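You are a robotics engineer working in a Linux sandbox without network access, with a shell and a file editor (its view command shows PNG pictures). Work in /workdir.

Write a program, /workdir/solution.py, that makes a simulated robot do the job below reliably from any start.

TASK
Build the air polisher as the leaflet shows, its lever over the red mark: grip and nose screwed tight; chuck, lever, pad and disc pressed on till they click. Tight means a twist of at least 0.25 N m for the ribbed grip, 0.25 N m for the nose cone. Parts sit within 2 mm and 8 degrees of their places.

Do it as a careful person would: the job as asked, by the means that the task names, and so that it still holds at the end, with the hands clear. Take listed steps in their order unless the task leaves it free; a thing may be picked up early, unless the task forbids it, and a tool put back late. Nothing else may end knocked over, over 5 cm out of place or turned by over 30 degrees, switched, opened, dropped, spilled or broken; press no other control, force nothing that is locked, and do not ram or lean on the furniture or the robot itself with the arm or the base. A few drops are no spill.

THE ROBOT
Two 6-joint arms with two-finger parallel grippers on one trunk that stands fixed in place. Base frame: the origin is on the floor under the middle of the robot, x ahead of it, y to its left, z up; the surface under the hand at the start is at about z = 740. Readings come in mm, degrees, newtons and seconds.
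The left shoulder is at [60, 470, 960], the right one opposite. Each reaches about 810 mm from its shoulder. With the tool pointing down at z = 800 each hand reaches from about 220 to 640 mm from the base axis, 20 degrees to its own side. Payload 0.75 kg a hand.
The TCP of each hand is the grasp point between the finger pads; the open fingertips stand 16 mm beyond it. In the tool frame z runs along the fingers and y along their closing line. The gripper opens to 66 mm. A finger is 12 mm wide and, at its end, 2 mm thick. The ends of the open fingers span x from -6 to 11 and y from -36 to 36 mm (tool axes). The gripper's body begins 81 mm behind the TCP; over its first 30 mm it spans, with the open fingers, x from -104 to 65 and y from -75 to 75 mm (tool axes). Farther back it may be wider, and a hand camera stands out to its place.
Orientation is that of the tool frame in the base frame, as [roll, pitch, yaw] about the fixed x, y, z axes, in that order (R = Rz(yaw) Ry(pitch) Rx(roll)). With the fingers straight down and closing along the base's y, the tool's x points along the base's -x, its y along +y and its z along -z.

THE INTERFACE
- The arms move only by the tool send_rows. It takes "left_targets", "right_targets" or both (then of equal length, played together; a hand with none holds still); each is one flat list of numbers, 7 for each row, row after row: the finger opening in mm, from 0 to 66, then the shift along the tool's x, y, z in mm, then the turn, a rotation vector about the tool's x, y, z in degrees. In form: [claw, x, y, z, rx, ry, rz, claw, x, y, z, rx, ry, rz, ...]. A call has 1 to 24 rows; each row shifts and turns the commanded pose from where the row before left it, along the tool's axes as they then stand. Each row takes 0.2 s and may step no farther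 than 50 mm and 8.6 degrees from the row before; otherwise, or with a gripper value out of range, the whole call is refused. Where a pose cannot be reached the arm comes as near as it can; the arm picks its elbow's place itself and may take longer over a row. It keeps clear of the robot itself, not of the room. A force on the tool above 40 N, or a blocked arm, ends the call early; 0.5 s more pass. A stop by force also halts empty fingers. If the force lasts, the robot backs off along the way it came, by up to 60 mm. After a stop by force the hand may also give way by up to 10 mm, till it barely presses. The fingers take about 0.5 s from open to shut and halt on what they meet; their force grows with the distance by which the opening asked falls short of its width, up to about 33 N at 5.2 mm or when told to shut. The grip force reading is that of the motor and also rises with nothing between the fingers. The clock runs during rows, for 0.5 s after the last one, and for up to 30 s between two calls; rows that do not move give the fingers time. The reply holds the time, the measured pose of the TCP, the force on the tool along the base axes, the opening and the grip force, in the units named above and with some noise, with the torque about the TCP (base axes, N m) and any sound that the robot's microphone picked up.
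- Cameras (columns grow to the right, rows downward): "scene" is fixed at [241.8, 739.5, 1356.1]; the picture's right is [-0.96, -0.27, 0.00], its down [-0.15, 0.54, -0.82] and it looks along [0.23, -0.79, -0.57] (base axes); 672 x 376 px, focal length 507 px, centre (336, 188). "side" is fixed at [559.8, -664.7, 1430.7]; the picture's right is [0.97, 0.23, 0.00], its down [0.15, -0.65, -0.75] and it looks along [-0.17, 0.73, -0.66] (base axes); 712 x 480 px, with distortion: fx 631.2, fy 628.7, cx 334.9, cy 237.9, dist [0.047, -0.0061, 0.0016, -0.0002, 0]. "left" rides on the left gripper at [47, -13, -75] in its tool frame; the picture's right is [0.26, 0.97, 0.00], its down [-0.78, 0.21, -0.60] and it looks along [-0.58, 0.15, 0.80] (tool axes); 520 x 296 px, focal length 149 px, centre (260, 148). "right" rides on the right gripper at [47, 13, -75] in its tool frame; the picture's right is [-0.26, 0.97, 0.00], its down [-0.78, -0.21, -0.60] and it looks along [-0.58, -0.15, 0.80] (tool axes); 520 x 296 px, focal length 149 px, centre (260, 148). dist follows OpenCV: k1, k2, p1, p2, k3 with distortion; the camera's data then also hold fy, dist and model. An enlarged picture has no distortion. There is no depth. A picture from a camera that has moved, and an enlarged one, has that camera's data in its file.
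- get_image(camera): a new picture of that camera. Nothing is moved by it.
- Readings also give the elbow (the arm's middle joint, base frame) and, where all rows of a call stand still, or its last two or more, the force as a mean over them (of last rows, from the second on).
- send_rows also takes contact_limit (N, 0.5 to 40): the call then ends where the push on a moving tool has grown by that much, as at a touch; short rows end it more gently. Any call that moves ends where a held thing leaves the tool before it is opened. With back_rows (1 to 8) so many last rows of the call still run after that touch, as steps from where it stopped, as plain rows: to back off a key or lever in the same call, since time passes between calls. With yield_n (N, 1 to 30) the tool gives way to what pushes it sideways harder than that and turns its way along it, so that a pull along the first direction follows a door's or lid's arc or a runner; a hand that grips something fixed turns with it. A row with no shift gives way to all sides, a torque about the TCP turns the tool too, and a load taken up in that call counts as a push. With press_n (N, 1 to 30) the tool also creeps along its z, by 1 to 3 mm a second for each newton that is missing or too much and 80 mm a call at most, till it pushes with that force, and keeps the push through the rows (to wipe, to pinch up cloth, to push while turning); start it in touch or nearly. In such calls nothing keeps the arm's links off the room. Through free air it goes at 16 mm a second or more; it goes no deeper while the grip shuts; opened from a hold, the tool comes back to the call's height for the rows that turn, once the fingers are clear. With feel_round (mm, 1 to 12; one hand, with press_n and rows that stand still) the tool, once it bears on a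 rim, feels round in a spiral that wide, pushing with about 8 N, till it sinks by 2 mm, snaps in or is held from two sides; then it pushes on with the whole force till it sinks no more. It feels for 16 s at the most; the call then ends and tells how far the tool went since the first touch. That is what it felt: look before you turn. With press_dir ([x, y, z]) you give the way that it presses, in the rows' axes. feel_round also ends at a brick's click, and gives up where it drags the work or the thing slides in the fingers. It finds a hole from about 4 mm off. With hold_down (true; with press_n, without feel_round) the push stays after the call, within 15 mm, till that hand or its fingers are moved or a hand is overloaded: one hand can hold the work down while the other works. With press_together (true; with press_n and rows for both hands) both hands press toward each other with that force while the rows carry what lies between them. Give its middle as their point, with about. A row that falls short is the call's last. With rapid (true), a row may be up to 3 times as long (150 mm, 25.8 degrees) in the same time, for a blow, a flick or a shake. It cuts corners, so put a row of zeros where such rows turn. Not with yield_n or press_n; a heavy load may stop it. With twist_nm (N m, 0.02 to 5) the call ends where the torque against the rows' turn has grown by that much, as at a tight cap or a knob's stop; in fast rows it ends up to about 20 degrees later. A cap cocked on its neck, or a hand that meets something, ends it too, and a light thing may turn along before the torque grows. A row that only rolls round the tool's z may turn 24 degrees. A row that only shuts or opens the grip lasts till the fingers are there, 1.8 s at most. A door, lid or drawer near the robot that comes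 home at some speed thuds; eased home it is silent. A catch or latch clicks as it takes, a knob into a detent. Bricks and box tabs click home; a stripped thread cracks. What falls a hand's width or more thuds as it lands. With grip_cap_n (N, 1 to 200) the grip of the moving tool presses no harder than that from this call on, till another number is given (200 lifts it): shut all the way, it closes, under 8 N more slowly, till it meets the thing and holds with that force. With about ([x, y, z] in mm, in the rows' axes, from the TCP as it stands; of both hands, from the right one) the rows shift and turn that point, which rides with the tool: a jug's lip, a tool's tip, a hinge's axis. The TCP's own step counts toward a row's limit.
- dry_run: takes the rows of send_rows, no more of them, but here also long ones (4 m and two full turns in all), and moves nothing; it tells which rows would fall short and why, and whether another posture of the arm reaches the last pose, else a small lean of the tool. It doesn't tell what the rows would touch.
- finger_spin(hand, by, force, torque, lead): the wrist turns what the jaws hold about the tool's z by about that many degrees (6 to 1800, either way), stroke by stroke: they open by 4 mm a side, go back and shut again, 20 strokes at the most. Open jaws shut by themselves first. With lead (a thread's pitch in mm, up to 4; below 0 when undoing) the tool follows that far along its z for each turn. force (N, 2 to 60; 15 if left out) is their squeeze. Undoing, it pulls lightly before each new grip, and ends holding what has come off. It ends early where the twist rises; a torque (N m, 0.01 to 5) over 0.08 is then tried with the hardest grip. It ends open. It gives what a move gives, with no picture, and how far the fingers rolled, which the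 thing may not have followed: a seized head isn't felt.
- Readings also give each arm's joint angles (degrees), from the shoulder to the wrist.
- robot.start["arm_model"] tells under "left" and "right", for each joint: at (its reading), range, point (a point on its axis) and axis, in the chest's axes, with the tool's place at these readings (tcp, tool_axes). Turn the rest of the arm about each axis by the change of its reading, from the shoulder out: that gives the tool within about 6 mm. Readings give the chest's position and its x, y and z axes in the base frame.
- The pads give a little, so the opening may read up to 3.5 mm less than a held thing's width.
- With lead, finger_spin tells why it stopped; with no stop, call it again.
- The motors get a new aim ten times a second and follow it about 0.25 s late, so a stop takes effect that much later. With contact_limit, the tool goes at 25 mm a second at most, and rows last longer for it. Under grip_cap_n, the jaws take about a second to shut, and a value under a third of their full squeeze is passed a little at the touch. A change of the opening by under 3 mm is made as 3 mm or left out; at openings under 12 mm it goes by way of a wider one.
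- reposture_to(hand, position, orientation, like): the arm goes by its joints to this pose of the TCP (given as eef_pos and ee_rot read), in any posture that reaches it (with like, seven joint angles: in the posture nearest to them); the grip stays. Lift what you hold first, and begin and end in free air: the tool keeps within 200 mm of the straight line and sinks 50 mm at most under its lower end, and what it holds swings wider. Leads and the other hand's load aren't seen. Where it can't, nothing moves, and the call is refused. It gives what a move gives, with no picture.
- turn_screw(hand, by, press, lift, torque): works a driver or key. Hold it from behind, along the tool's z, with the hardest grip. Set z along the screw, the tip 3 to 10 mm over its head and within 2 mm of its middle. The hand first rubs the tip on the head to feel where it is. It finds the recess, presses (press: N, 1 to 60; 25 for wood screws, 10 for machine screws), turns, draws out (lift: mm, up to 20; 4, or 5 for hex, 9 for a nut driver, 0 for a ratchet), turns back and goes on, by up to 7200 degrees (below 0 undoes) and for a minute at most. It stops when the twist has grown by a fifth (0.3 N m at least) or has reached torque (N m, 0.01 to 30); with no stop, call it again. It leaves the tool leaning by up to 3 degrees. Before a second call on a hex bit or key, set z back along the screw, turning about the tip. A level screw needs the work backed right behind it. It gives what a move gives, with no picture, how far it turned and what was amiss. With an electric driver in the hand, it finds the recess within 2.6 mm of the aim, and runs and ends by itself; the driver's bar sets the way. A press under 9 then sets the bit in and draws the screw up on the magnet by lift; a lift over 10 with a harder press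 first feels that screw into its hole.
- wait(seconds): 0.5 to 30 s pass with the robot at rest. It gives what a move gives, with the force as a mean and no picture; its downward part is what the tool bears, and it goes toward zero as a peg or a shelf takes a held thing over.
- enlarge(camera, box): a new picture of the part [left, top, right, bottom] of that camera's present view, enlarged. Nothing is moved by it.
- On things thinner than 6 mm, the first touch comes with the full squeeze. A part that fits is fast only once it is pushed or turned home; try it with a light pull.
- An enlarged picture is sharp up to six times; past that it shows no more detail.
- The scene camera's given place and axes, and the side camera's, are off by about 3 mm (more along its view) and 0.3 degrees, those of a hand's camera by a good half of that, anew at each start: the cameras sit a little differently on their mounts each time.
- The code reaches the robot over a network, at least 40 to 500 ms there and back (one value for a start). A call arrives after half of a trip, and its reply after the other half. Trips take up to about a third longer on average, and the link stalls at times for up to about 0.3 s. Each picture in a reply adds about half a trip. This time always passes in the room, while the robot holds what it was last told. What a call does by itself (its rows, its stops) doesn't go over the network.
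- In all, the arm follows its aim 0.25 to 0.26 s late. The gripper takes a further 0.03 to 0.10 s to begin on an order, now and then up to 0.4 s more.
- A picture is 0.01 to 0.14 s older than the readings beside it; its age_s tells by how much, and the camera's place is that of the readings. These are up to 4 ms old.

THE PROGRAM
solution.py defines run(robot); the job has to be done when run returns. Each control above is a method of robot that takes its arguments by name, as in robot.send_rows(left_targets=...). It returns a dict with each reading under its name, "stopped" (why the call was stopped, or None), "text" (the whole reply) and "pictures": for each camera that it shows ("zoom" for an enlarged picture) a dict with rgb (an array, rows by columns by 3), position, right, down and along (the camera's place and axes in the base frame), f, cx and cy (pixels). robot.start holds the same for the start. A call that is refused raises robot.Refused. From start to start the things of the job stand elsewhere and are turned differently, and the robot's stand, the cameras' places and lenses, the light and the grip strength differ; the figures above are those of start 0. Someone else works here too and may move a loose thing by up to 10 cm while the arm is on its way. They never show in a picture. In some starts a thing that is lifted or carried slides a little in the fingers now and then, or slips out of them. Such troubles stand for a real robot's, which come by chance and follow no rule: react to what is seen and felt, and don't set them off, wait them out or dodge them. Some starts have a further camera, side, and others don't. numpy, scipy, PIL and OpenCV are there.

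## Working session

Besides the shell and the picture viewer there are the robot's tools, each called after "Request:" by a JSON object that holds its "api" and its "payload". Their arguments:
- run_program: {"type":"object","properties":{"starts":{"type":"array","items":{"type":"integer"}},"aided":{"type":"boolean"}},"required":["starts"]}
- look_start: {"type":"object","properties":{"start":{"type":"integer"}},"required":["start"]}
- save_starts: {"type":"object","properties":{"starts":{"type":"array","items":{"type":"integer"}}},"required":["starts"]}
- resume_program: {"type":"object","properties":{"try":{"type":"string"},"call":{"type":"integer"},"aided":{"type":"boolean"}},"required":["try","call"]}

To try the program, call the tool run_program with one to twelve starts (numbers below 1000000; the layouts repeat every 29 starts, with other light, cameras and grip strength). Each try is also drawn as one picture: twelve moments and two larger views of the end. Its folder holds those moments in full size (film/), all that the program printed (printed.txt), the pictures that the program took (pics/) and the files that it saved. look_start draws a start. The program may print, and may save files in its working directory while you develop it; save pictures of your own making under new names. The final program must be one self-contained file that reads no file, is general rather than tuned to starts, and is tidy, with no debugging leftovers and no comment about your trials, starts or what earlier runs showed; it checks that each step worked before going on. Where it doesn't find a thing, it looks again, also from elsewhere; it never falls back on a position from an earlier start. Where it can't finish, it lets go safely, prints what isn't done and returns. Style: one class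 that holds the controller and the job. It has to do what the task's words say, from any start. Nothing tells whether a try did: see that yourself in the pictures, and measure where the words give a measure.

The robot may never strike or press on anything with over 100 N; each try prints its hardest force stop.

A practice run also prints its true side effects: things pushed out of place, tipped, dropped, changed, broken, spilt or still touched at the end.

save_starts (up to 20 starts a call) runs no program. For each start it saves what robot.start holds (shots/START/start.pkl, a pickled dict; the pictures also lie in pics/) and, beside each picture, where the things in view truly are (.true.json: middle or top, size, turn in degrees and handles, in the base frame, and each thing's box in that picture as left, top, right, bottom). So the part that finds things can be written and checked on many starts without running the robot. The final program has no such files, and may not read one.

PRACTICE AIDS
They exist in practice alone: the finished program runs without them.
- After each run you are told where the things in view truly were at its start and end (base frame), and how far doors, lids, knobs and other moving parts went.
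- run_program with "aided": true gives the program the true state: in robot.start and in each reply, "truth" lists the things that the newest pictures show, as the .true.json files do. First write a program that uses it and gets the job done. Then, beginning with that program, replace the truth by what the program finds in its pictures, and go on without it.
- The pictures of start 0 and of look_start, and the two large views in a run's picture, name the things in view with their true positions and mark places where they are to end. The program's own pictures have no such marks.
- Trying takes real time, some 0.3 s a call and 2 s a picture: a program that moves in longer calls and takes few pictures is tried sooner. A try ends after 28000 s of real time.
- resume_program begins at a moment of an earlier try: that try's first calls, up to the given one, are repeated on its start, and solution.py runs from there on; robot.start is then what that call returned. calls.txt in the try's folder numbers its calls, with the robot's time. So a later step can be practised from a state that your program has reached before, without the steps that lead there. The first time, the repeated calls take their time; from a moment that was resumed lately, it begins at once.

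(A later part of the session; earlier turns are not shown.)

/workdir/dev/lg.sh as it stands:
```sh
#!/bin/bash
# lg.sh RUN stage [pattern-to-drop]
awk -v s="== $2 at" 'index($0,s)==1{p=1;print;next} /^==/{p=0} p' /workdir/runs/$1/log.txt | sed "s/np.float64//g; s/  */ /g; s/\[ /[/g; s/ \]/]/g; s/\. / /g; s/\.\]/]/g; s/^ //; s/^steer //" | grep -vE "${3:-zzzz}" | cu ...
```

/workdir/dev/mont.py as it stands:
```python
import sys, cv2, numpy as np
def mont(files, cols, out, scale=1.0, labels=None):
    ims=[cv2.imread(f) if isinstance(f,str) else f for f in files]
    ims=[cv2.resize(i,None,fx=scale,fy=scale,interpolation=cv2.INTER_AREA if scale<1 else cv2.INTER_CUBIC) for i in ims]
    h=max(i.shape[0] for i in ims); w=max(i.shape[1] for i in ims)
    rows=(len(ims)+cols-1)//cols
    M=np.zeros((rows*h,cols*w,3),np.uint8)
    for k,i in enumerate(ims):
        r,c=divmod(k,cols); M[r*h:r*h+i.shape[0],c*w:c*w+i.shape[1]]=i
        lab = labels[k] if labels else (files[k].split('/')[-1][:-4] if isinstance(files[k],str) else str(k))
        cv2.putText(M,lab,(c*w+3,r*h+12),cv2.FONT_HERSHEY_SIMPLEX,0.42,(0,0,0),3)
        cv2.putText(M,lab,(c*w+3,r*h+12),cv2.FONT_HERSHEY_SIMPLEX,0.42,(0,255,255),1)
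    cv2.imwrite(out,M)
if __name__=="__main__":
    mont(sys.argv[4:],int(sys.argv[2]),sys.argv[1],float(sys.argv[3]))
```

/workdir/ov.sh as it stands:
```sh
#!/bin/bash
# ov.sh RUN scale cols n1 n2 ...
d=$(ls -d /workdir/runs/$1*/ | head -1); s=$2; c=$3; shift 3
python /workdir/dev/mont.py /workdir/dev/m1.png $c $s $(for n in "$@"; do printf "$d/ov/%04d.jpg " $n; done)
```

```bash
cd /workdir && cat src/f_plan.py
```

```text
# ---------------------------------------------------------------- the steps of the leaflet

OPEN = 66.0
ROOMS = (20, 9)
TIP = np.array([3.5, 0, 12.5])
PAD = np.array([2.5, 0, 7.0])
HEEL = np.array([7.2, 0, 16.0])
AXIS, PIN_HOLE = (0, 0, 0), (20, 0, 0)
PIN_TOP, SHAFT_TOP = ("pin", (0, 0, 70)), ("rotor", (0, 0, 91))


def step(name, width, spot, held_at, base, seat, mates, **options):
    """One part's way into the polisher.

    The jaws take it by width, with their spot at its point held_at. It ends at seat on the part base.
    On the way each mate, (its point, another part, that part's point), has to meet. The options:
    keyed     its turn matters
    flat      the jaws have to close along its y
    higher    other points to hold it at, where the hand lacks room
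    spare     height and width (along its x) of a hold from which it can be passed to the other hand
    squeeze   the cap on the grip of a soft part
    aside     from where it comes down beside the assembly
    let_go    how high over its seat it is released
    screwed   it has to be turned till tight
    pressed   it has to click: where the fingertips push on it, and how far apart
    """
    usual = dict(keyed=False, flat=False, higher=[], spare=(held_at[2], width), squeeze=None, aside=None, let_go=0.7,
                 screwed=False, pressed=None)
    return SimpleNamespace(name=name, width=width, spot=spot, held_at=np.array(held_at, float), base=base,
                           seat=seat if np.ndim(seat) == 2 else pose(seat), mates=mates, **{**usual, **options})


def vane_step(index):
    slot = pose(yaw=index * np.pi / 2)
    return step(f"vane {index + 1}", 3, TIP, (-3.4, 0, 36), "rotor", slot @ pose((-10.2, 0, 0)),
                [(AXIS, "rotor", carry(slot, (-11.5, 0, 40)))],
                keyed=True, flat=True, spare=(10, 9.2), aside=(-10, 0, 0), let_go=13)


STEPS = {each.name: each for each in [
    step("tail", 47.8, TIP, (0, 0, 23), "fixture", (0, 0, 32), [((0, 0, -22), "fixture", (0, 0, 28))],
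         keyed=True, spare=(7, 55.8)),
    step("lower bearing", 22, TIP, (0, 0, 10), "tail", (0, 0, 27), [(AXIS, "tail", (0, 0, 31))], spare=(4, 22)),
    step("ring", 56.4, TIP, (0, 0, 6.6), "tail", (0, 0, 15), [(AXIS, "tail", (0, 0, 31))]),
    step("pin", 5, PAD, (0, 0, 48), "tail", (20, 0, 17), [(AXIS, "tail", (20, 0, 31))], higher=[(0, 0, 60)], spare=(18, 5)),
    step("lower plate", 47.8, TIP, (0, 0, 6.6), "tail", (0, 0, 31),
         [(PIN_HOLE, *PIN_TOP), (AXIS, "lower bearing", (0, 0, 12))], keyed=True),
    step("rotor", 8, PAD, (0, 0, 66), "tail", (0, 0, 39), [((0, 0, -11), "lower bearing", (0, 0, 12))], spare=(22, 29.8)),
    step("cylinder", 47.8, PAD, (0, 0, 30), "tail", (0, 0, 39), [(PIN_HOLE, *PIN_TOP), ((-0.7, 0, 0), "rotor", (0, 0, 40))],
         keyed=True, spare=(13, 47.8)),
    *map(vane_step, range(4)),
    step("upper plate", 47.8, TIP, (0, 0, 6.6), "tail", (0, 0, 79), [(PIN_HOLE, *PIN_TOP)], keyed=True),
    step("upper bearing", 22, TIP, (0, 0, 10), "tail", (0, 0, 79), [(AXIS, *SHAFT_TOP), (AXIS, "upper plate", (0, 0, 8))],
         spare=(4, 22), let_go=4),
    step("spacer", 16, TIP, (0, 0, 11), "tail", (0, 0, 91), [(AXIS, *SHAFT_TOP)], spare=(4, 16), let_go=2),
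    step("grip", 56.4, PAD, (0, 0, 65), "tail", (0, 0, 23), [(AXIS, "upper plate", (0, 0, 8))],
         spare=(30, 56.4), let_go=4.5, screwed=True),
    step("nose", 56.4, TIP, (0, 0, 19), "tail", (0, 0, 88), [((0, 0, 5), "spacer", (0, 0, 16)), (AXIS, "grip", (0, 0, 76))],
         spare=(16, 56.4), let_go=4.5, screwed=True),
    step("lever", 12.8, PAD, (-3, 0, 34), "fixture", (-36, 0, 48.2), [((0, 0, -12), "tail", (-36, 0, 15))],
         keyed=True, flat=True, higher=[(-5.2, 0, 47), (-7.5, 0, 60)], spare=(7, 4), aside=(-10, 0, 0), let_go=1.2,
         pressed=((-8.8, 0, 67.7), 4)),
    step("chuck", 19.8, PAD, (0, 0, 22), "tail", (0, 0, 119), [(AXIS, "nose", (0, 0, 42))],
         spare=(6, 18), let_go=1.2, pressed=((0, 0, 27), 11)),
    step("pad", 46, TIP, (0, 0, 17), "chuck", (0, 0, 27), [((0, 0, -12), "chuck", (0, 0, 27))],
         spare=(4, 16), squeeze=5, let_go=1.2, pressed=((0, 0, 20), 16)),
    step("disc", 50.8, TIP, (0, 0, 6), "pad", (0, 0, 20), [((0, 0, -5), "pad", (0, 0, 20))],
         spare=(4, 50.8), let_go=1.2, pressed=((0, 0, 8), 16)),
]}


def hold_of(plan, axes, **changes):
    """A step with a way to hold its part: grasp is the tool's pose in the part's frame, room how far the jaws open past it."""
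    hold = SimpleNamespace(**{"passing": False, "troubles": 0, "cost": 0.0, "room": 20, **vars(plan), **changes})
    hold.grasp, hold.opening = pose(hold.held_at - axes @ hold.spot, axes), min(OPEN, hold.width + hold.room)
    return hold


def usual_holds(plan, arm):
    """The holds from which a part can be put in."""
    azimuths = np.array((0, 180)[:1 + plan.name.startswith("vane")] if plan.flat else range(0, 360, 10)) * DEG
    return [hold_of(plan, leaning(azimuth, lean * DEG), arm=arm, held_at=np.multiply(point, (np.cos(azimuth), 1, 1)),
                    room=room, cost=((lean - 30) / 15) ** 2 + 2 * rank + 6 * (room < 20))
            for azimuth, lean, (rank, point), room in product(azimuths, range(20, 46, 5), enumerate([plan.held_at, *plan.higher]), ROOMS)]


def spare_holds(plan, arm, place):
    """Holds from any side, for a part at a pose; the other hand has to take it from them."""
    azimuths = np.arange(0, 360, 15) * DEG + (0 if plan.flat else np.arctan2(place[2, 1], place[2, 0]))
    return [hold_of(plan, leaning(azimuth, lean * DEG) @ turn(UP * roll), arm=arm, passing=True, spot=spot, room=room,
                    held_at=np.array(point, float), width=plan.width if plan.flat and abs(np.sin(azimuth)) < 0.5 else plan.spare[1],
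                    cost=2 * (spot is TIP) + 3 * (room < 20) + 8 * plan.flat * abs(np.sin(2 * azimuth)) + 30 * (rank > 0))
            for azimuth, lean, roll, spot, room in product(azimuths, range(15, 180, 15), (0, np.pi), (PAD, TIP), ROOMS)
            for rank, point in enumerate([UP * plan.spare[0], *plan.higher]) if not plan.flat or abs(np.sin(2 * azimuth)) < 0.6]


def lengthwise_holds(plan, arm, form):
    """Holds by both ends of a short part; they only serve to move it."""
    return [hold_of(plan, turn(UP * azimuth * DEG) @ turn((side * np.pi / 2, 0, 0)), arm=arm, passing=True, spot=TIP, cost=35.0,
                    held_at=middle_of(form) * UP, width=length, room=12)
            for azimuth, side in product(range(0, 360, 10), (-1, 1)) if (length := np.ptp(form.skin[:, 2])) < OPEN - 12]


def cheapest(holds, surcharge):
    """The hold whose cost and surcharge are least together; None where all are infinite."""
    best, least = None, np.inf
    for hold in sorted(holds, key=lambda hold: hold.cost):
        if hold.cost < least and (total := hold.cost + surcharge(hold)) < least:
            best, least = hold, total
    return best and SimpleNamespace(**{**vars(best), "cost": least})
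```

```bash
cd /workdir && ./ov.sh 042_start42 0.62 3 848 849 857 858 862 867 868 871 872
```

```text
(no output)
```

View /workdir/dev/m1.png

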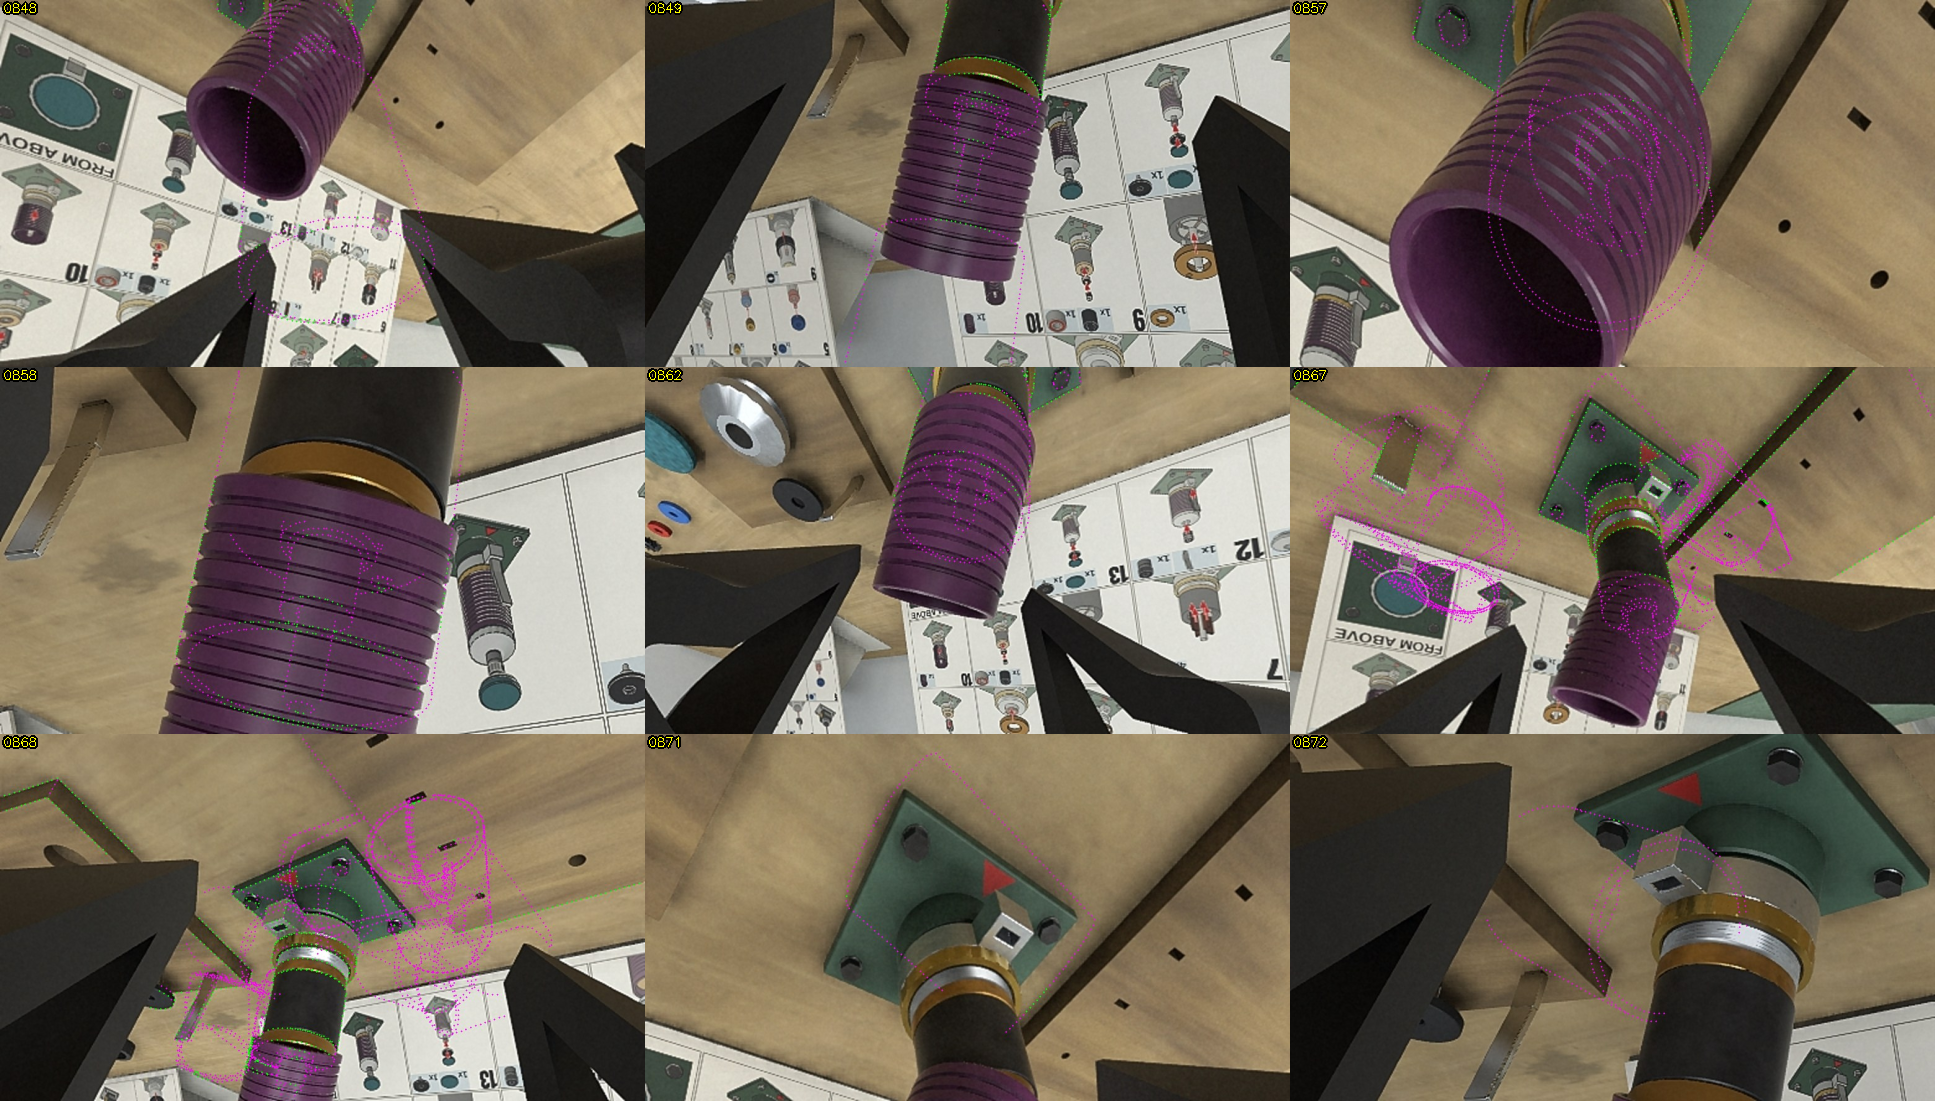

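```bash
cd /workdir && grep -nE "refit left board|travel|SEEK|FOUND|^!!|heard|stopped" runs/042_start42/log.txt | awk -F: '$1>1' | sed -n '/SEEK grip/,$p' | head -40 | cut -c1-150; echo; for s in 62 45; do echo "=== $s"; for st in "pushing" "upper plate" "upper bearing" "spacer"; do dev/lg.sh 042_start$s "$st" '^#[0-9]+ [lr] |^settle|^travel|^fit|^refit' 170 | tail -14; done; done
```

```text
1040:  SEEK grip [500.  -1. 855.]
1041:    travel #863 l [300. 210. 980.] off [ 1. -0.  1.] q [ 59.  -9. 119. -25.  54.  60.]
1042:    travel #865 r [443. -61. 934.] off [-1. -0. -1.] q [47. 25. 84. -1. 44.  0.]
1043:    travel #866 l [350. 160. 923.] off [-2.  1.  1.] q [ 48.   3. 118.  -2.  31.   2.]
1044:      refit left board+22 #867R n=792 0.39  
1045:      refit left board+22 #868L n=767 0.48  
1120:    travel #889 l [300. 210. 980.] off [ 0. -1.  0.] q [ 59.  -9. 119. -25.  54.  60.]
1121:    travel #892 r [ 473. -115.  923.] off [1. 1. 1.] q [ 34.  27.  83.  24.  52. -55.]
1122:    travel #893 l [363. 145. 923.] off [-0. -0.  0.] q [ 48.   7. 114.  -3.  31.   3.]
1123:      refit left board+22 #894R n=725 0.36  
1124:      refit left board+22 #895L n=779 0.47  
1203:    travel #916 l [300. 210. 980.] off [ 0. -2.  0.] q [ 59.  -9. 119. -25.  54.  60.]
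1204:    travel #920 r [385. -36. 923.] off [1. 0. 0.] q [ 60.  27.  83. -26.  52.  56.]
1205:    travel #921 l [361. 147. 923.] off [-1.  1. -1.] q [ 48.   6. 114.  -3.  32.   3.]
1206:      refit left board+22 #922R n=992 0.48  
1207:      refit left board+22 #923L n=782 0.48  
1282:    travel #944 l [300. 210. 980.] off [ 0. -2.  0.] q [ 59.  -9. 119. -25.  54.  60.]
1283:    travel #947 r [ 291. -123.  923.] off [1. 1. 1.] q [ 57.   2. 120.  -1.  31.   1.]
1284:    travel #948 l [232. 175. 923.] off [0. 1. 1.] q [ 61. -11. 135.  -4.  28.   3.]
1285:      refit left board+22 #949R n=782 0.54  
1286:      refit left board+22 #950L n=743 0.59  
1351:    travel #965 r [ 300. -210.  980.] off [-0.  1.  1.] q [ 58.  -9. 120. -23.  55.  58.]
1352:    travel #966 l [287. 145. 923.] off [ 1.  0. -0.] q [ 66.   3. 118. -33.  44.  70.]
1353:    travel #967 r [296. -67. 923.] off [ 0. -0. -0.] q [ 60.  10. 109.  -1.  34.   0.]
1354:      refit left board+22 #968L n=581 0.55  
1355:      refit left board+22 #969R n=567 0.55  
1420:    travel #984 l [300. 210. 980.] off [ 0. -2. -1.] q [ 59.  -8. 119. -25.  54.  60.]
1421:    travel #985 r [ 369. -157.  923.] off [ 0.  0. -2.] q [ 54.   9. 110. -29.  44.  62.]
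1422:    travel #986 l [337.  37. 923.] off [ 0.  2. -2.] q [58. 19. 97. -3. 37.  2.]
1423:      refit left board+22 #987R n=806 0.48  
1424:      refit left board+22 #988L n=937 0.54  
1489:    travel #1003 r [ 300. -210.  980.] off [ 1.  0. -0.] q [ 58.  -9. 120. -24.  55.  59.]
1490:    travel #1004 l [464. 197. 923.] off [-1. -0.  1.] q [ 35.  14. 103.  -2.  35.   2.]
1491:    travel #1006 r [419. -20. 934.] off [ 0. -1. -0.] q [51. 28. 78. -1. 47. -0.]
1492:      refit left board+22 #1007L n=550 0.45  
1493:      refit left board+22 #1008R n=813 0.37  
1558:    travel #1023 l [300. 210. 980.] off [ 0. -1.  0.] q [ 59.  -8. 119. -25.  55.  60.]
1559:    travel #1026 r [ 561. -190.  923.] off [-1.  1. -1.] q [ 23.  32.  74.  22.  55. -51.]
1560:    travel #1028 l [443.  55. 934.] off [ 0. -0.  0.] q [48. 27. 81. -2. 45.  2.]
1561:      refit left board+22 #1029R n=474 0.47  

=== 62
== upper plate at call 682, time 1123, real 1795
hold left cost 1.4 lean 25 az -40 world-lean 25 at [0 0 6.6] spot [3.5 0 12.5] room 20 1s
grip #694 l 0.0 47.0
enter pin
in [0.16 0.42 -2.52]
down [0.39 -0.59 0.96] [1.6, -3.2, 3.4]
grip #726 l 63.0 63.0
grip #728 l 66.0 66.0
guess upper plate #729L n=255 0.59 #730R n=231 0.55 0 [204] at [504 -2 856] tilt 0 yaw -0
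placed upper plate [0.46 0.1 0.74] [0.43 0.72 0.37] True tail yaw 0.0
== upper bearing at call 730, time 1195, real 1876
hold left cost 1.0 lean 30 az -50 world-lean 30 at [0 0 10] spot [3.5 0 12.5] room 20 1s
grip #745 l 0.0 20.8
enter rotor
in [0.27 0.16 -3.4]
enter upper plate
in [0.13 0.36 -3.77]
down [-0.18 0.17 3.99] [-1.2, 1.4, 2.7]
grip #779 l 36.8 36.5
grip #781 l 66.0 65.5
guess upper bearing #782L n=117 0.66 #783R n=104 0.61 0 [107, 102] at [504 -3 857] tilt 0 yaw 2
placed upper bearing [0.18 -0.13 0.03] [0.76 0.69 2.37] True tail yaw -0.1
== spacer at call 783, time 1270, real 2026
hold left cost 0.8 lean 30 az -40 world-lean 30 at [0 0 11] spot [3.5 0 12.5] room 20 1s
grip #797 l 0.0 14.8
enter rotor
in [0.37 0.21 -2.08]
down [-0.2 0.17 1.75] [0.5, -1.0, 2.0]
grip #819 l 30.8 30.8
grip #821 l 66.0 65.8
guess spacer #822L n=54 0.63 #823R n=58 0.51 0 [46] at [504 -4 871] tilt 0 yaw -7
placed spacer [0.34 -0.66 -0.32] [0.57 0.62 -7.42] True tail yaw 0.7
=== 45
== upper plate at call 720, time 1320, real 2067
hold left cost 2.0 lean 25 az -30 world-lean 25 at [0 0 6.6] spot [3.5 0 12.5] room 20 1s
grip #732 l 0.0 47.1
enter pin
in [0.22 0.96 -3.86]
down [0.72 0.82 0.69] [1.8, -2.5, 3.0]
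grip #767 l 63.1 62.9
grip #769 l 66.0 66.0
guess upper plate #770L n=257 0.57 #771R n=226 0.54 0 [195] at [492 0 856] tilt 0 yaw -2
placed upper plate [0.39 1.04 0.76] [-0.03 0.42 -0.17] True tail yaw -1.3
== upper bearing at call 771, time 1407, real 2184
hold left cost 1.3 lean 25 az -10 world-lean 25 at [0 0 10] spot [3.5 0 12.5] room 20 1s
grip #781 l 0.0 20.5
enter rotor
in [0.45 -0.02 -1.95]
enter upper plate
in [-0.35 -0.16 -2.99]
down [1.65 -0.21 4.42] [4.6, -4.9, 7.9]
grip #815 l 36.5 36.3
grip #817 l 66.0 66.0
guess upper bearing #818L n=121 0.61 #819R n=101 0.63 0 [103, 96] at [492 -1 857] tilt 0 yaw -37
placed upper bearing [0.3 0.4 0.01] [-0.01 0.27 -35.71] True tail yaw -0.8
== spacer at call 819, time 1485, real 2364
hold left cost 1.0 lean 25 az -10 world-lean 25 at [0 0 11] spot [3.5 0 12.5] room 20 1s
grip #828 l 0.0 14.5
enter rotor
in [0.07 -0.59 -3.18]
down [1.66 -1.04 22.84] [4.0, -3.5, 1.7]
grip #847 l 30.5 30.6
grip #849 l 66.0 65.6
guess spacer #850L n=85 0.50 #851R n=77 0.45 1 [48, 52, 39, -14, -11, -17, -20, -23] at [492 -1 871] tilt 1 yaw -38
placed spacer [0.05 0.39 0.56] [-0.54 -0.66 -36.85] True tail yaw -0.7
```

```bash
cd /workdir && ls runs/042_start62 | head -30; for s in 62 45; do echo "=== $s"; cat runs/042_start$s/printed.txt | cut -c1-1800; grep -nE "^==|jut|JUT" runs/042_start$s/log.txt | cut -c1-120 | sed -n '8,40p'; done; cat dev/x5.py
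```

```text
calls.txt
film
film.png
log.txt
ov
pics
printed.txt
snap_chuck.pkl
snap_cylinder.pkl
snap_disc.pkl
snap_grip.pkl
snap_lever.pkl
snap_lower_bearing.pkl
snap_lower_plate.pkl
snap_nose.pkl
snap_pad.pkl
snap_pin.pkl
snap_pushing_the_vanes_in.pkl
snap_ring.pkl
snap_rotor.pkl
snap_spacer.pkl
snap_survey.pkl
snap_tail.pkl
snap_turn_vane_1.pkl
snap_turn_vane_2.pkl
snap_turn_vane_3.pkl
snap_turn_vane_4.pkl
snap_upper_bearing.pkl
snap_upper_plate.pkl
snap_vane_1.pkl
=== 62
done ['disc'] calls 1454 real 5702
333:== cylinder at call 273, time 426, real 569
403:== turn vane 1 at call 331, time 512, real 716
410:== vane 1 at call 338, time 526, real 725
456:== turn vane 2 at call 378, time 590, real 822
487:== vane 2 at call 412, time 650, real 918
533:== turn vane 3 at call 453, time 717, real 1037
563:== vane 3 at call 486, time 779, real 1147
609:== turn vane 4 at call 527, time 848, real 1263
638:== vane 4 at call 559, time 909, real 1382
684:== pushing the vanes in at call 599, time 976, real 1494
688:  JUT vane 1 1.8 [1.5, 2.0] at 89
689:  JUT vane 2 0.6 [0.6, 0.0] at 179
690:  JUT vane 3 -0.1 [0.0, -0.1] at -91
691:  JUT vane 4 0.3 [0.2, 0.4] at -1
737:  JUT vane 1 0.0 [0.0, 0.0] at -180
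738:  JUT vane 2 3.0 [0.0, 3.0] at -90
739:  JUT vane 3 0.6 [0.6, 0.5] at 0
740:  JUT vane 4 0.6 [0.6, 0.0] at 90
773:  JUT vane 1 1.8 [1.8, 0.0] at 90
774:  JUT vane 2 0.0 [0.0, 0.0] at -180
775:  JUT vane 3 1.4 [0.0, 1.4] at -90
776:  JUT vane 4 1.1 [1.1, 1.1] at 0
777:== upper plate at call 682, time 1123, real 1795
834:== upper bearing at call 730, time 1195, real 1876
900:== spacer at call 783, time 1270, real 2026
948:== grip at call 823, time 1331, real 2171
1103:== nose at call 975, time 1626, real 3204
1280:== lever at call 1148, time 1940, real 4410
1407:== chuck at call 1259, time 2100, real 5017
1473:== pad at call 1323, time 2208, real 5248
1537:== disc at call 1383, time 2300, real 5461
1620:== withdraw at call 1451
=== 45
done ['disc'] calls 1498 real 6082
342:== cylinder at call 277, time 473, real 608
413:== turn vane 1 at call 336, time 573, real 738
440:== vane 1 at call 365, time 627, real 799
486:== turn vane 2 at call 405, time 703, real 917
513:== vane 2 at call 435, time 766, real 1016
577:== turn vane 3 at call 489, time 863, real 1161
608:== vane 3 at call 523, time 933, real 1292
650:== turn vane 4 at call 559, time 1004, real 1407
677:== vane 4 at call 589, time 1068, real 1532
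718:== pushing the vanes in at call 624, time 1136, real 1631
722:  JUT vane 1 0.8 [0.4, 1.2] at 91
723:  JUT vane 2 0.5 [0.5, 0.0] at -179
724:  JUT vane 3 0.8 [0.0, 0.8] at -89
725:  JUT vane 4 0.2 [0.2, 0.1] at 1
757:  JUT vane 1 0.0 [0.0, 0.0] at 178
758:  JUT vane 2 2.2 [0.0, 2.2] at -92
759:  JUT vane 3 2.4 [2.5, 2.2] at -2
760:  JUT vane 4 0.6 [0.6, 0.0] at 88
821:  JUT vane 1 0.1 [0.1, 0.0] at 1
822:  JUT vane 2 0.4 [0.4, 0.0] at 91
823:  JUT vane 3 0.0 [0.0, 0.0] at -179
824:  JUT vane 4 0.4 [0.0, 0.4] at -89
825:== upper plate at call 720, time 1320, real 2067
888:== upper bearing at call 771, time 1407, real 2184
949:== spacer at call 819, time 1485, real 2364
989:== grip at call 851, time 1540, real 2462
1167:== nose at call 1021, time 1873, real 3423
1364:== lever at call 1214, time 2234, real 4641
1486:== chuck at call 1336, time 2476, real 5363
1538:== pad at call 1381, time 2557, real 5564
1609:== disc at call 1448, time 2671, real 5868
1666:== withdraw at call 1494
_jut = Polisher.jut_of
def jut_of(self, plan, views):
    r = _jut(self, plan, views); self.njut = getattr(self, 'njut', 0) + 1
    say('  JUT', plan.name, '%.1f' % r, [round(float(_jut(self, plan, [v])), 1) for v in views], 'at %.0f' % (yaw_of(self.things['rotor'].local @ plan.seat) / DEG))
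    return r + (self.njut <= 4) * 1.0
Dev.jut_of = jut_of
```

```bash
cd /workdir && for s in 39 42 45 47 48 58 59 62; do echo "== $s"; grep -E "JUT" runs/042_start$s/log.txt | awk '{printf "%s:%s@%s  ", $3,$4,$NF; if (NR%4==0) print ""}'; done; cat dev/jut3.py | head -50
```

```text
== 39
1:0.8@90  2:0.9@180  3:0.4@-90  4:0.6@-0  
1:1.1@89  2:0.0@179  3:0.5@-91  4:0.7@-1  
== 42
1:0.8@94  2:0.6@-176  3:1.4@-86  4:0.0@4  
1:0.2@1  2:0.4@91  3:0.0@-179  4:1.0@-89  
== 45
1:0.8@91  2:0.5@-179  3:0.8@-89  4:0.2@1  
1:0.0@178  2:2.2@-92  3:2.4@-2  4:0.6@88  
1:0.1@1  2:0.4@91  3:0.0@-179  4:0.4@-89  
== 47
1:0.7@93  2:1.4@-177  3:2.8@-87  4:0.4@3  
1:0.6@1  2:1.1@91  3:0.0@-179  4:0.6@-89  
== 48
1:1.6@90  2:0.5@180  3:0.1@-90  4:0.5@-0  
1:0.0@179  2:0.4@-91  3:0.2@-1  4:0.5@89  
== 58
1:1.6@90  2:0.9@180  3:0.9@-90  4:0.0@-0  
1:0.0@177  2:0.5@-93  3:1.0@-3  4:0.2@87  
== 59
1:0.4@94  2:0.5@-176  3:2.2@-86  4:1.5@4  
1:1.4@2  2:1.4@92  3:0.0@-178  4:2.0@-88  
1:0.6@-90  2:1.2@-0  3:0.5@90  4:0.0@180  
== 62
1:1.8@89  2:0.6@179  3:-0.1@-91  4:0.3@-1  
1:0.0@-180  2:3.0@-90  3:0.6@0  4:0.6@90  
1:1.8@90  2:0.0@-180  3:1.4@-90  4:1.1@0  
import sys, re, pickle, glob
src = ''.join(open(f).read() for f in sorted(glob.glob('src/[a-g]_*.py')))
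exec(src)
def views_of(run, job, ns):
    out = []
    for n, hand in ns:
        d = pickle.load(open(f'{run}/ov/{int(n):04d}.pkl', 'rb'))
        out.append(view_of(dict(rgb=d['rgb'], f=d['f'], cx=d['centre'][0] + .5, cy=d['centre'][1] + .5), job.arms['left' if hand == 'L' else 'right'].camera))
    return out
for run in sorted(glob.glob('runs/04[01]_start*')):
    L = open(f'{run}/log.txt').read()
    seg = L[L.index('== vane 1'):L.index('== upper plate')].split('\n'); items = {}; last = []
    for l in seg:
        if l.startswith('=='): st = l[3:l.index(' at ')]
        m = re.search(r'fit \S+( \S+)? #(\d+)([LR])', l)
        if m: last = (last + [m.group(2, 3)])[-2:]
        if 'sunk' in l: items[st] = list(last)
    line = run[-2:] + ' '
    for k in range(1, 5):
        n, state = pickle.load(open(f'{run}/snap_vane_{k}.pkl', 'rb')); job = Polisher.__new__(Polisher); job.__dict__.update(state)
        vs = views_of(run, job, items[f'vane {k}'])
        if k == 4:
            job.both_look = lambda *a: vs
            job.see_rotor(None)
        for j in ([k] if k < 4 else [4, 3, 2, 1]):
            line += ' %d:' % j + ','.join('%4.1f' % job.jut_of(STEPS[f'vane {j}'], [v]) for v in vs)
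        line += ' |'
    print(line, 'yaw %.1f' % (yaw_of(job.things['rotor'].local) / DEG))
```

View /workdir/dev/leaf.png

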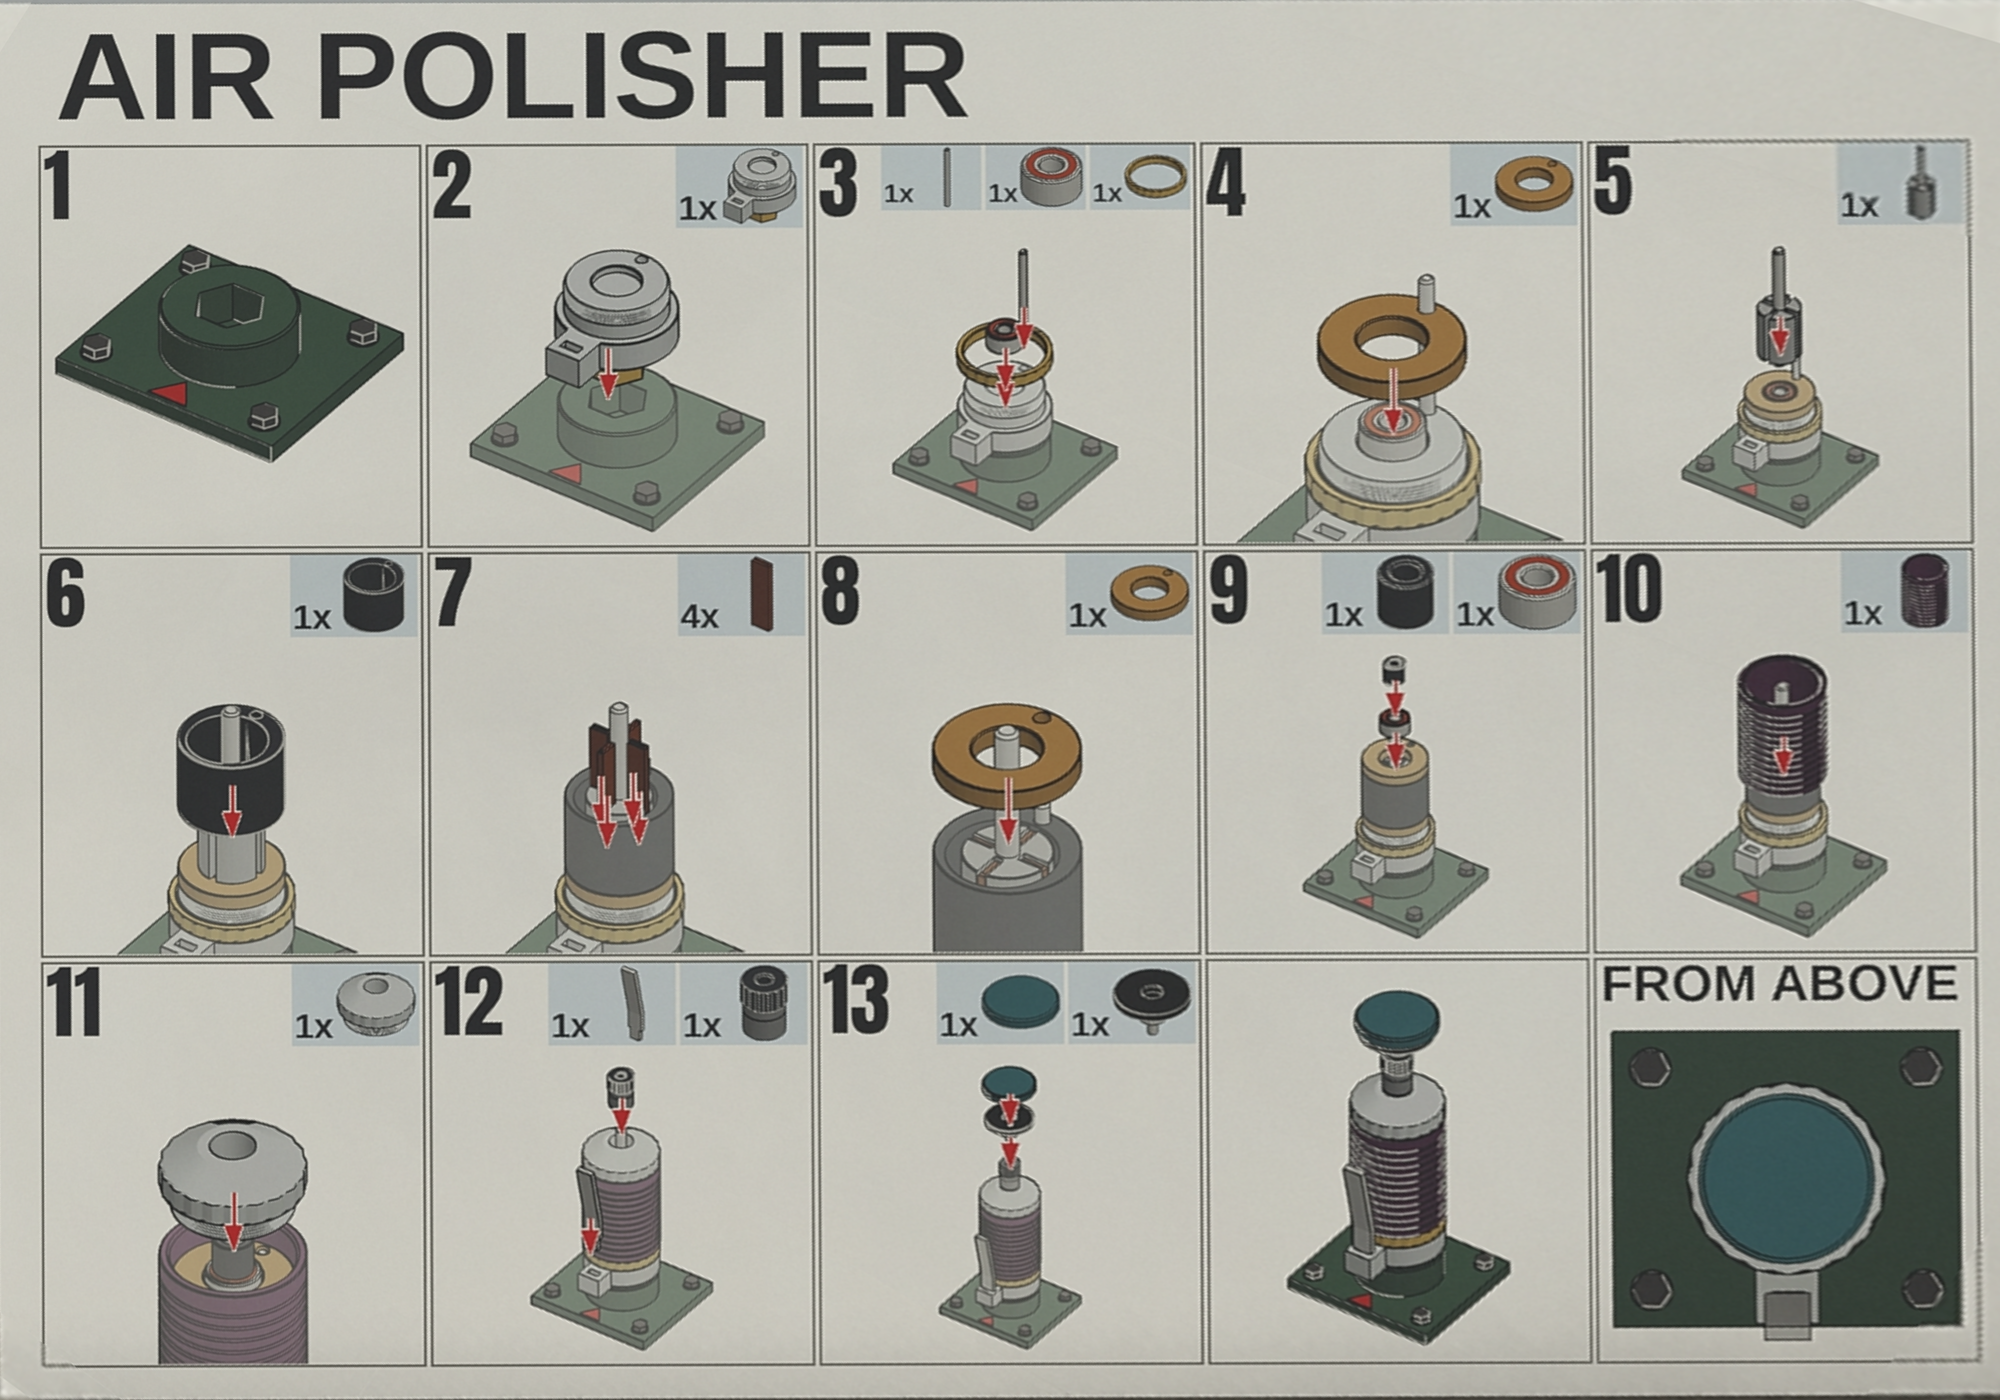

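```bash
cd /workdir && ns=$(grep -E "refit left board" runs/042_start42/log.txt | sed -n '1~4p' | awk '{print $4}' | tr -dc '0-9\n' | awk '$1>860' | head -20 | tr '\n' ' '); echo $ns; ./ov.sh 042_start42 0.36 5 $ns; grep -nE "heard|stopped|FOUND" runs/042_start42/log.txt | tail -12 | cut -c1-200
```

```text
894 949 987 1029 1074 1129 1185 1240 1279 1323 1368 1423 1479 1533 1572 1615 1660 1715 1771 1825
210:   #175 stopped in row 10 (left hand): the held thing left the tool; the commanded pose is now the measured one
211:!! lower plate: stopped in row 10 (left hand): the held thing left the tool; the commanded pose is now the measured one; trying again
280:  FOUND [363.2 237.6 760.2] tilt 0 62s
1027:   #850 stopped in row 1 (right hand): the held thing left the tool; the commanded pose is now the measured one
1028:!! grip: stopped in row 1 (right hand): the held thing left the tool; the commanded pose is now the measured one; trying again
```

View /workdir/dev/m1.png

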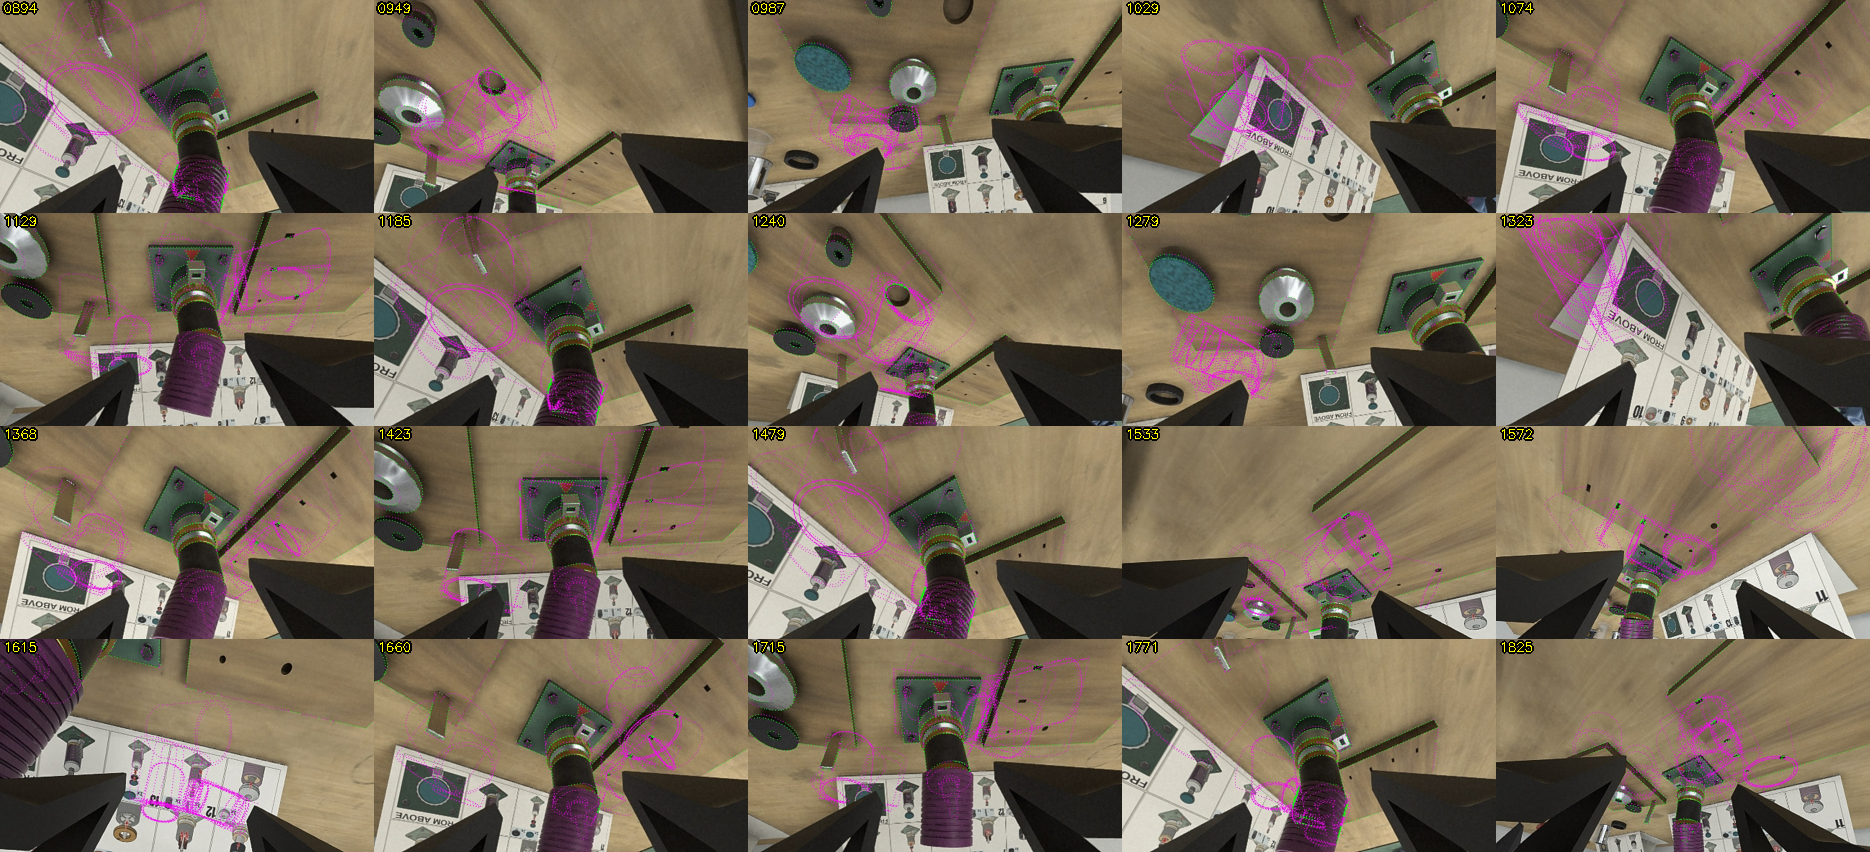

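```bash
cd /workdir && dev/lg.sh 042_start45 lever '^#[0-9]+ [lr] |^settle|^travel|^fit|^refit' 170 | tail -42; grep -h "placed lever" runs/04[012]_start*/log.txt | cut -c1-90 | awk '{print $3,$4,$5,$6,$(NF-3)}' | tr '\n' ';'
```

```text
== lever at call 1214, time 2234, real 4641
hold right cost 3.8 lean 25 az 0 world-lean 25 at [-3 0 34] spot [2.5 0 7] room 20 0s
grip #1226 r 0.0 11.9
SLID [-1.66 -0.19 0.8] [-0.16 1.23 -0.34]
enter tail
in [0.06 0.07 -2.06]
down [-0.14 2.21 4.52] [2.8, 8.0, 8.1]
press 18 4 calls [-0.3 -1.2 -1.5] clicked False
grip #1252 r 27.9 27.7
grip #1254 r 66.0 65.8
guess lever #1255R n=158 0.62 #1256L n=161 0.45 1 [103, 122] at [453 0 822] tilt 2 yaw -1
placed lever [0.01 0.32 5.92] [-2.35 0.21 -0.56] False tail yaw -3.3
hold left cost 3.4 lean 25 az 0 world-lean 25 at [-3 0 34] spot [2.5 0 7] room 20 0s
grip #1270 l 0.0 11.9
down [1.24 -1.65 5.41] [-10.7, 13.8, 7.6]
press 18 4 calls [-1.7 1.5 -2.1] clicked False
grip #1280 l 27.9 27.7
grip #1282 l 66.0 65.8
guess lever #1283L n=164 0.57 #1284R n=167 0.48 1 [123, 124] at [454 -0 821] tilt 2 yaw -1
placed lever [0.84 0.35 5.19] [-0.91 1.78 -0.39] False tail yaw -0.4
hold left cost 7.7 lean 25 az 0 world-lean 23 at [-7.5 0 60] spot [2.5 0 7] room 20 0s
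grip #1296 l 0.0 11.9
down [0.93 -1.32 4.73] [-7.5, 12.1, 5.8]
press 18 4 calls [-3.6 0.8 -1.9] clicked False
grip #1306 l 27.9 27.7
grip #1308 l 66.0 65.8
guess lever #1309L n=142 0.52 #1310R n=164 0.47 1 [77, 104] at [454 -2 821] tilt 2 yaw -3
placed lever [-0.02 -0.12 4.4] [0.95 2.15 -2.6] False tail yaw 0.0
hold left cost 12.5 lean 45 az 0 world-lean 43 at [-3 0 34] spot [2.5 0 7] room 20 1s
grip #1323 l 0.0 11.9
down [-0.12 -0.74 4.19] [-4.0, -1.2, 7.2]
#1329 heard: snap
press 18 3 calls [-1.2 1.3 -3.7] clicked True
grip #1332 l 27.9 27.7
grip #1334 l 66.0 65.8
guess lever #1335L n=155 0.71 #1336R n=151 0.47 0 [134] at [454 -2 816] tilt 2 yaw -1
placed lever [0.26 0.21 0.02] [1.6 1.28 -0.72] True tail yaw 0.1
[0.79 0.9 1.07] [-1.97 True;[-0.55 0.94 -0.79] [-2.14 True;[ 0.28 0.92 -0.98] True;[ 0.1 0.53 -0.87] True;[ 0.06 0.52 -0.83] True;[-1.09 0.65 0.43] [-0.92 True;[-0.02 0.38 -1.15] [-1. True;[-0.52 0.39 -0.16] [-1.54 True;[-0.28 0.62 0.39] [-0.92 True;[-0.59 0.55 1.83] [-2.18 True;[-0.77 -0.51 1.15] [-0.26 True;[-0.6 -0.12 3.47] [-0.88 False;[0.33 0.41 4.41] [-0.27 False;[0.37 0.6 2.41] [-0.48 False;[-0.28 0.59 1.39] [-1.81 True;[-0.25 1.05 0.97] [-1.01 True;[-0.18 0.59 2.46] [-1.14 False;[-0.21 -0.32 1.7 ] True;[-0.27 0.43 1.13] [-1.8 True;[0.01 0.32 5.92] [-2.35 False;[0.84 0.35 5.19] [-0.91 False;[-0.02 -0.12 4.4 ] False;[0.26 0.21 0.02] [ True;[-0.72 0.2 0.47] [-0.9 True;[-0.62 0.2 -0.43] [-1.56 True;[-1.36 -1.14 0.2 ] True;[-0.21 1. 0.56] [-1.38 True;[0.76 0.53 2.92] [-1.79 True;[-0.6 0.39 3.92] [-0.59 False;
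```

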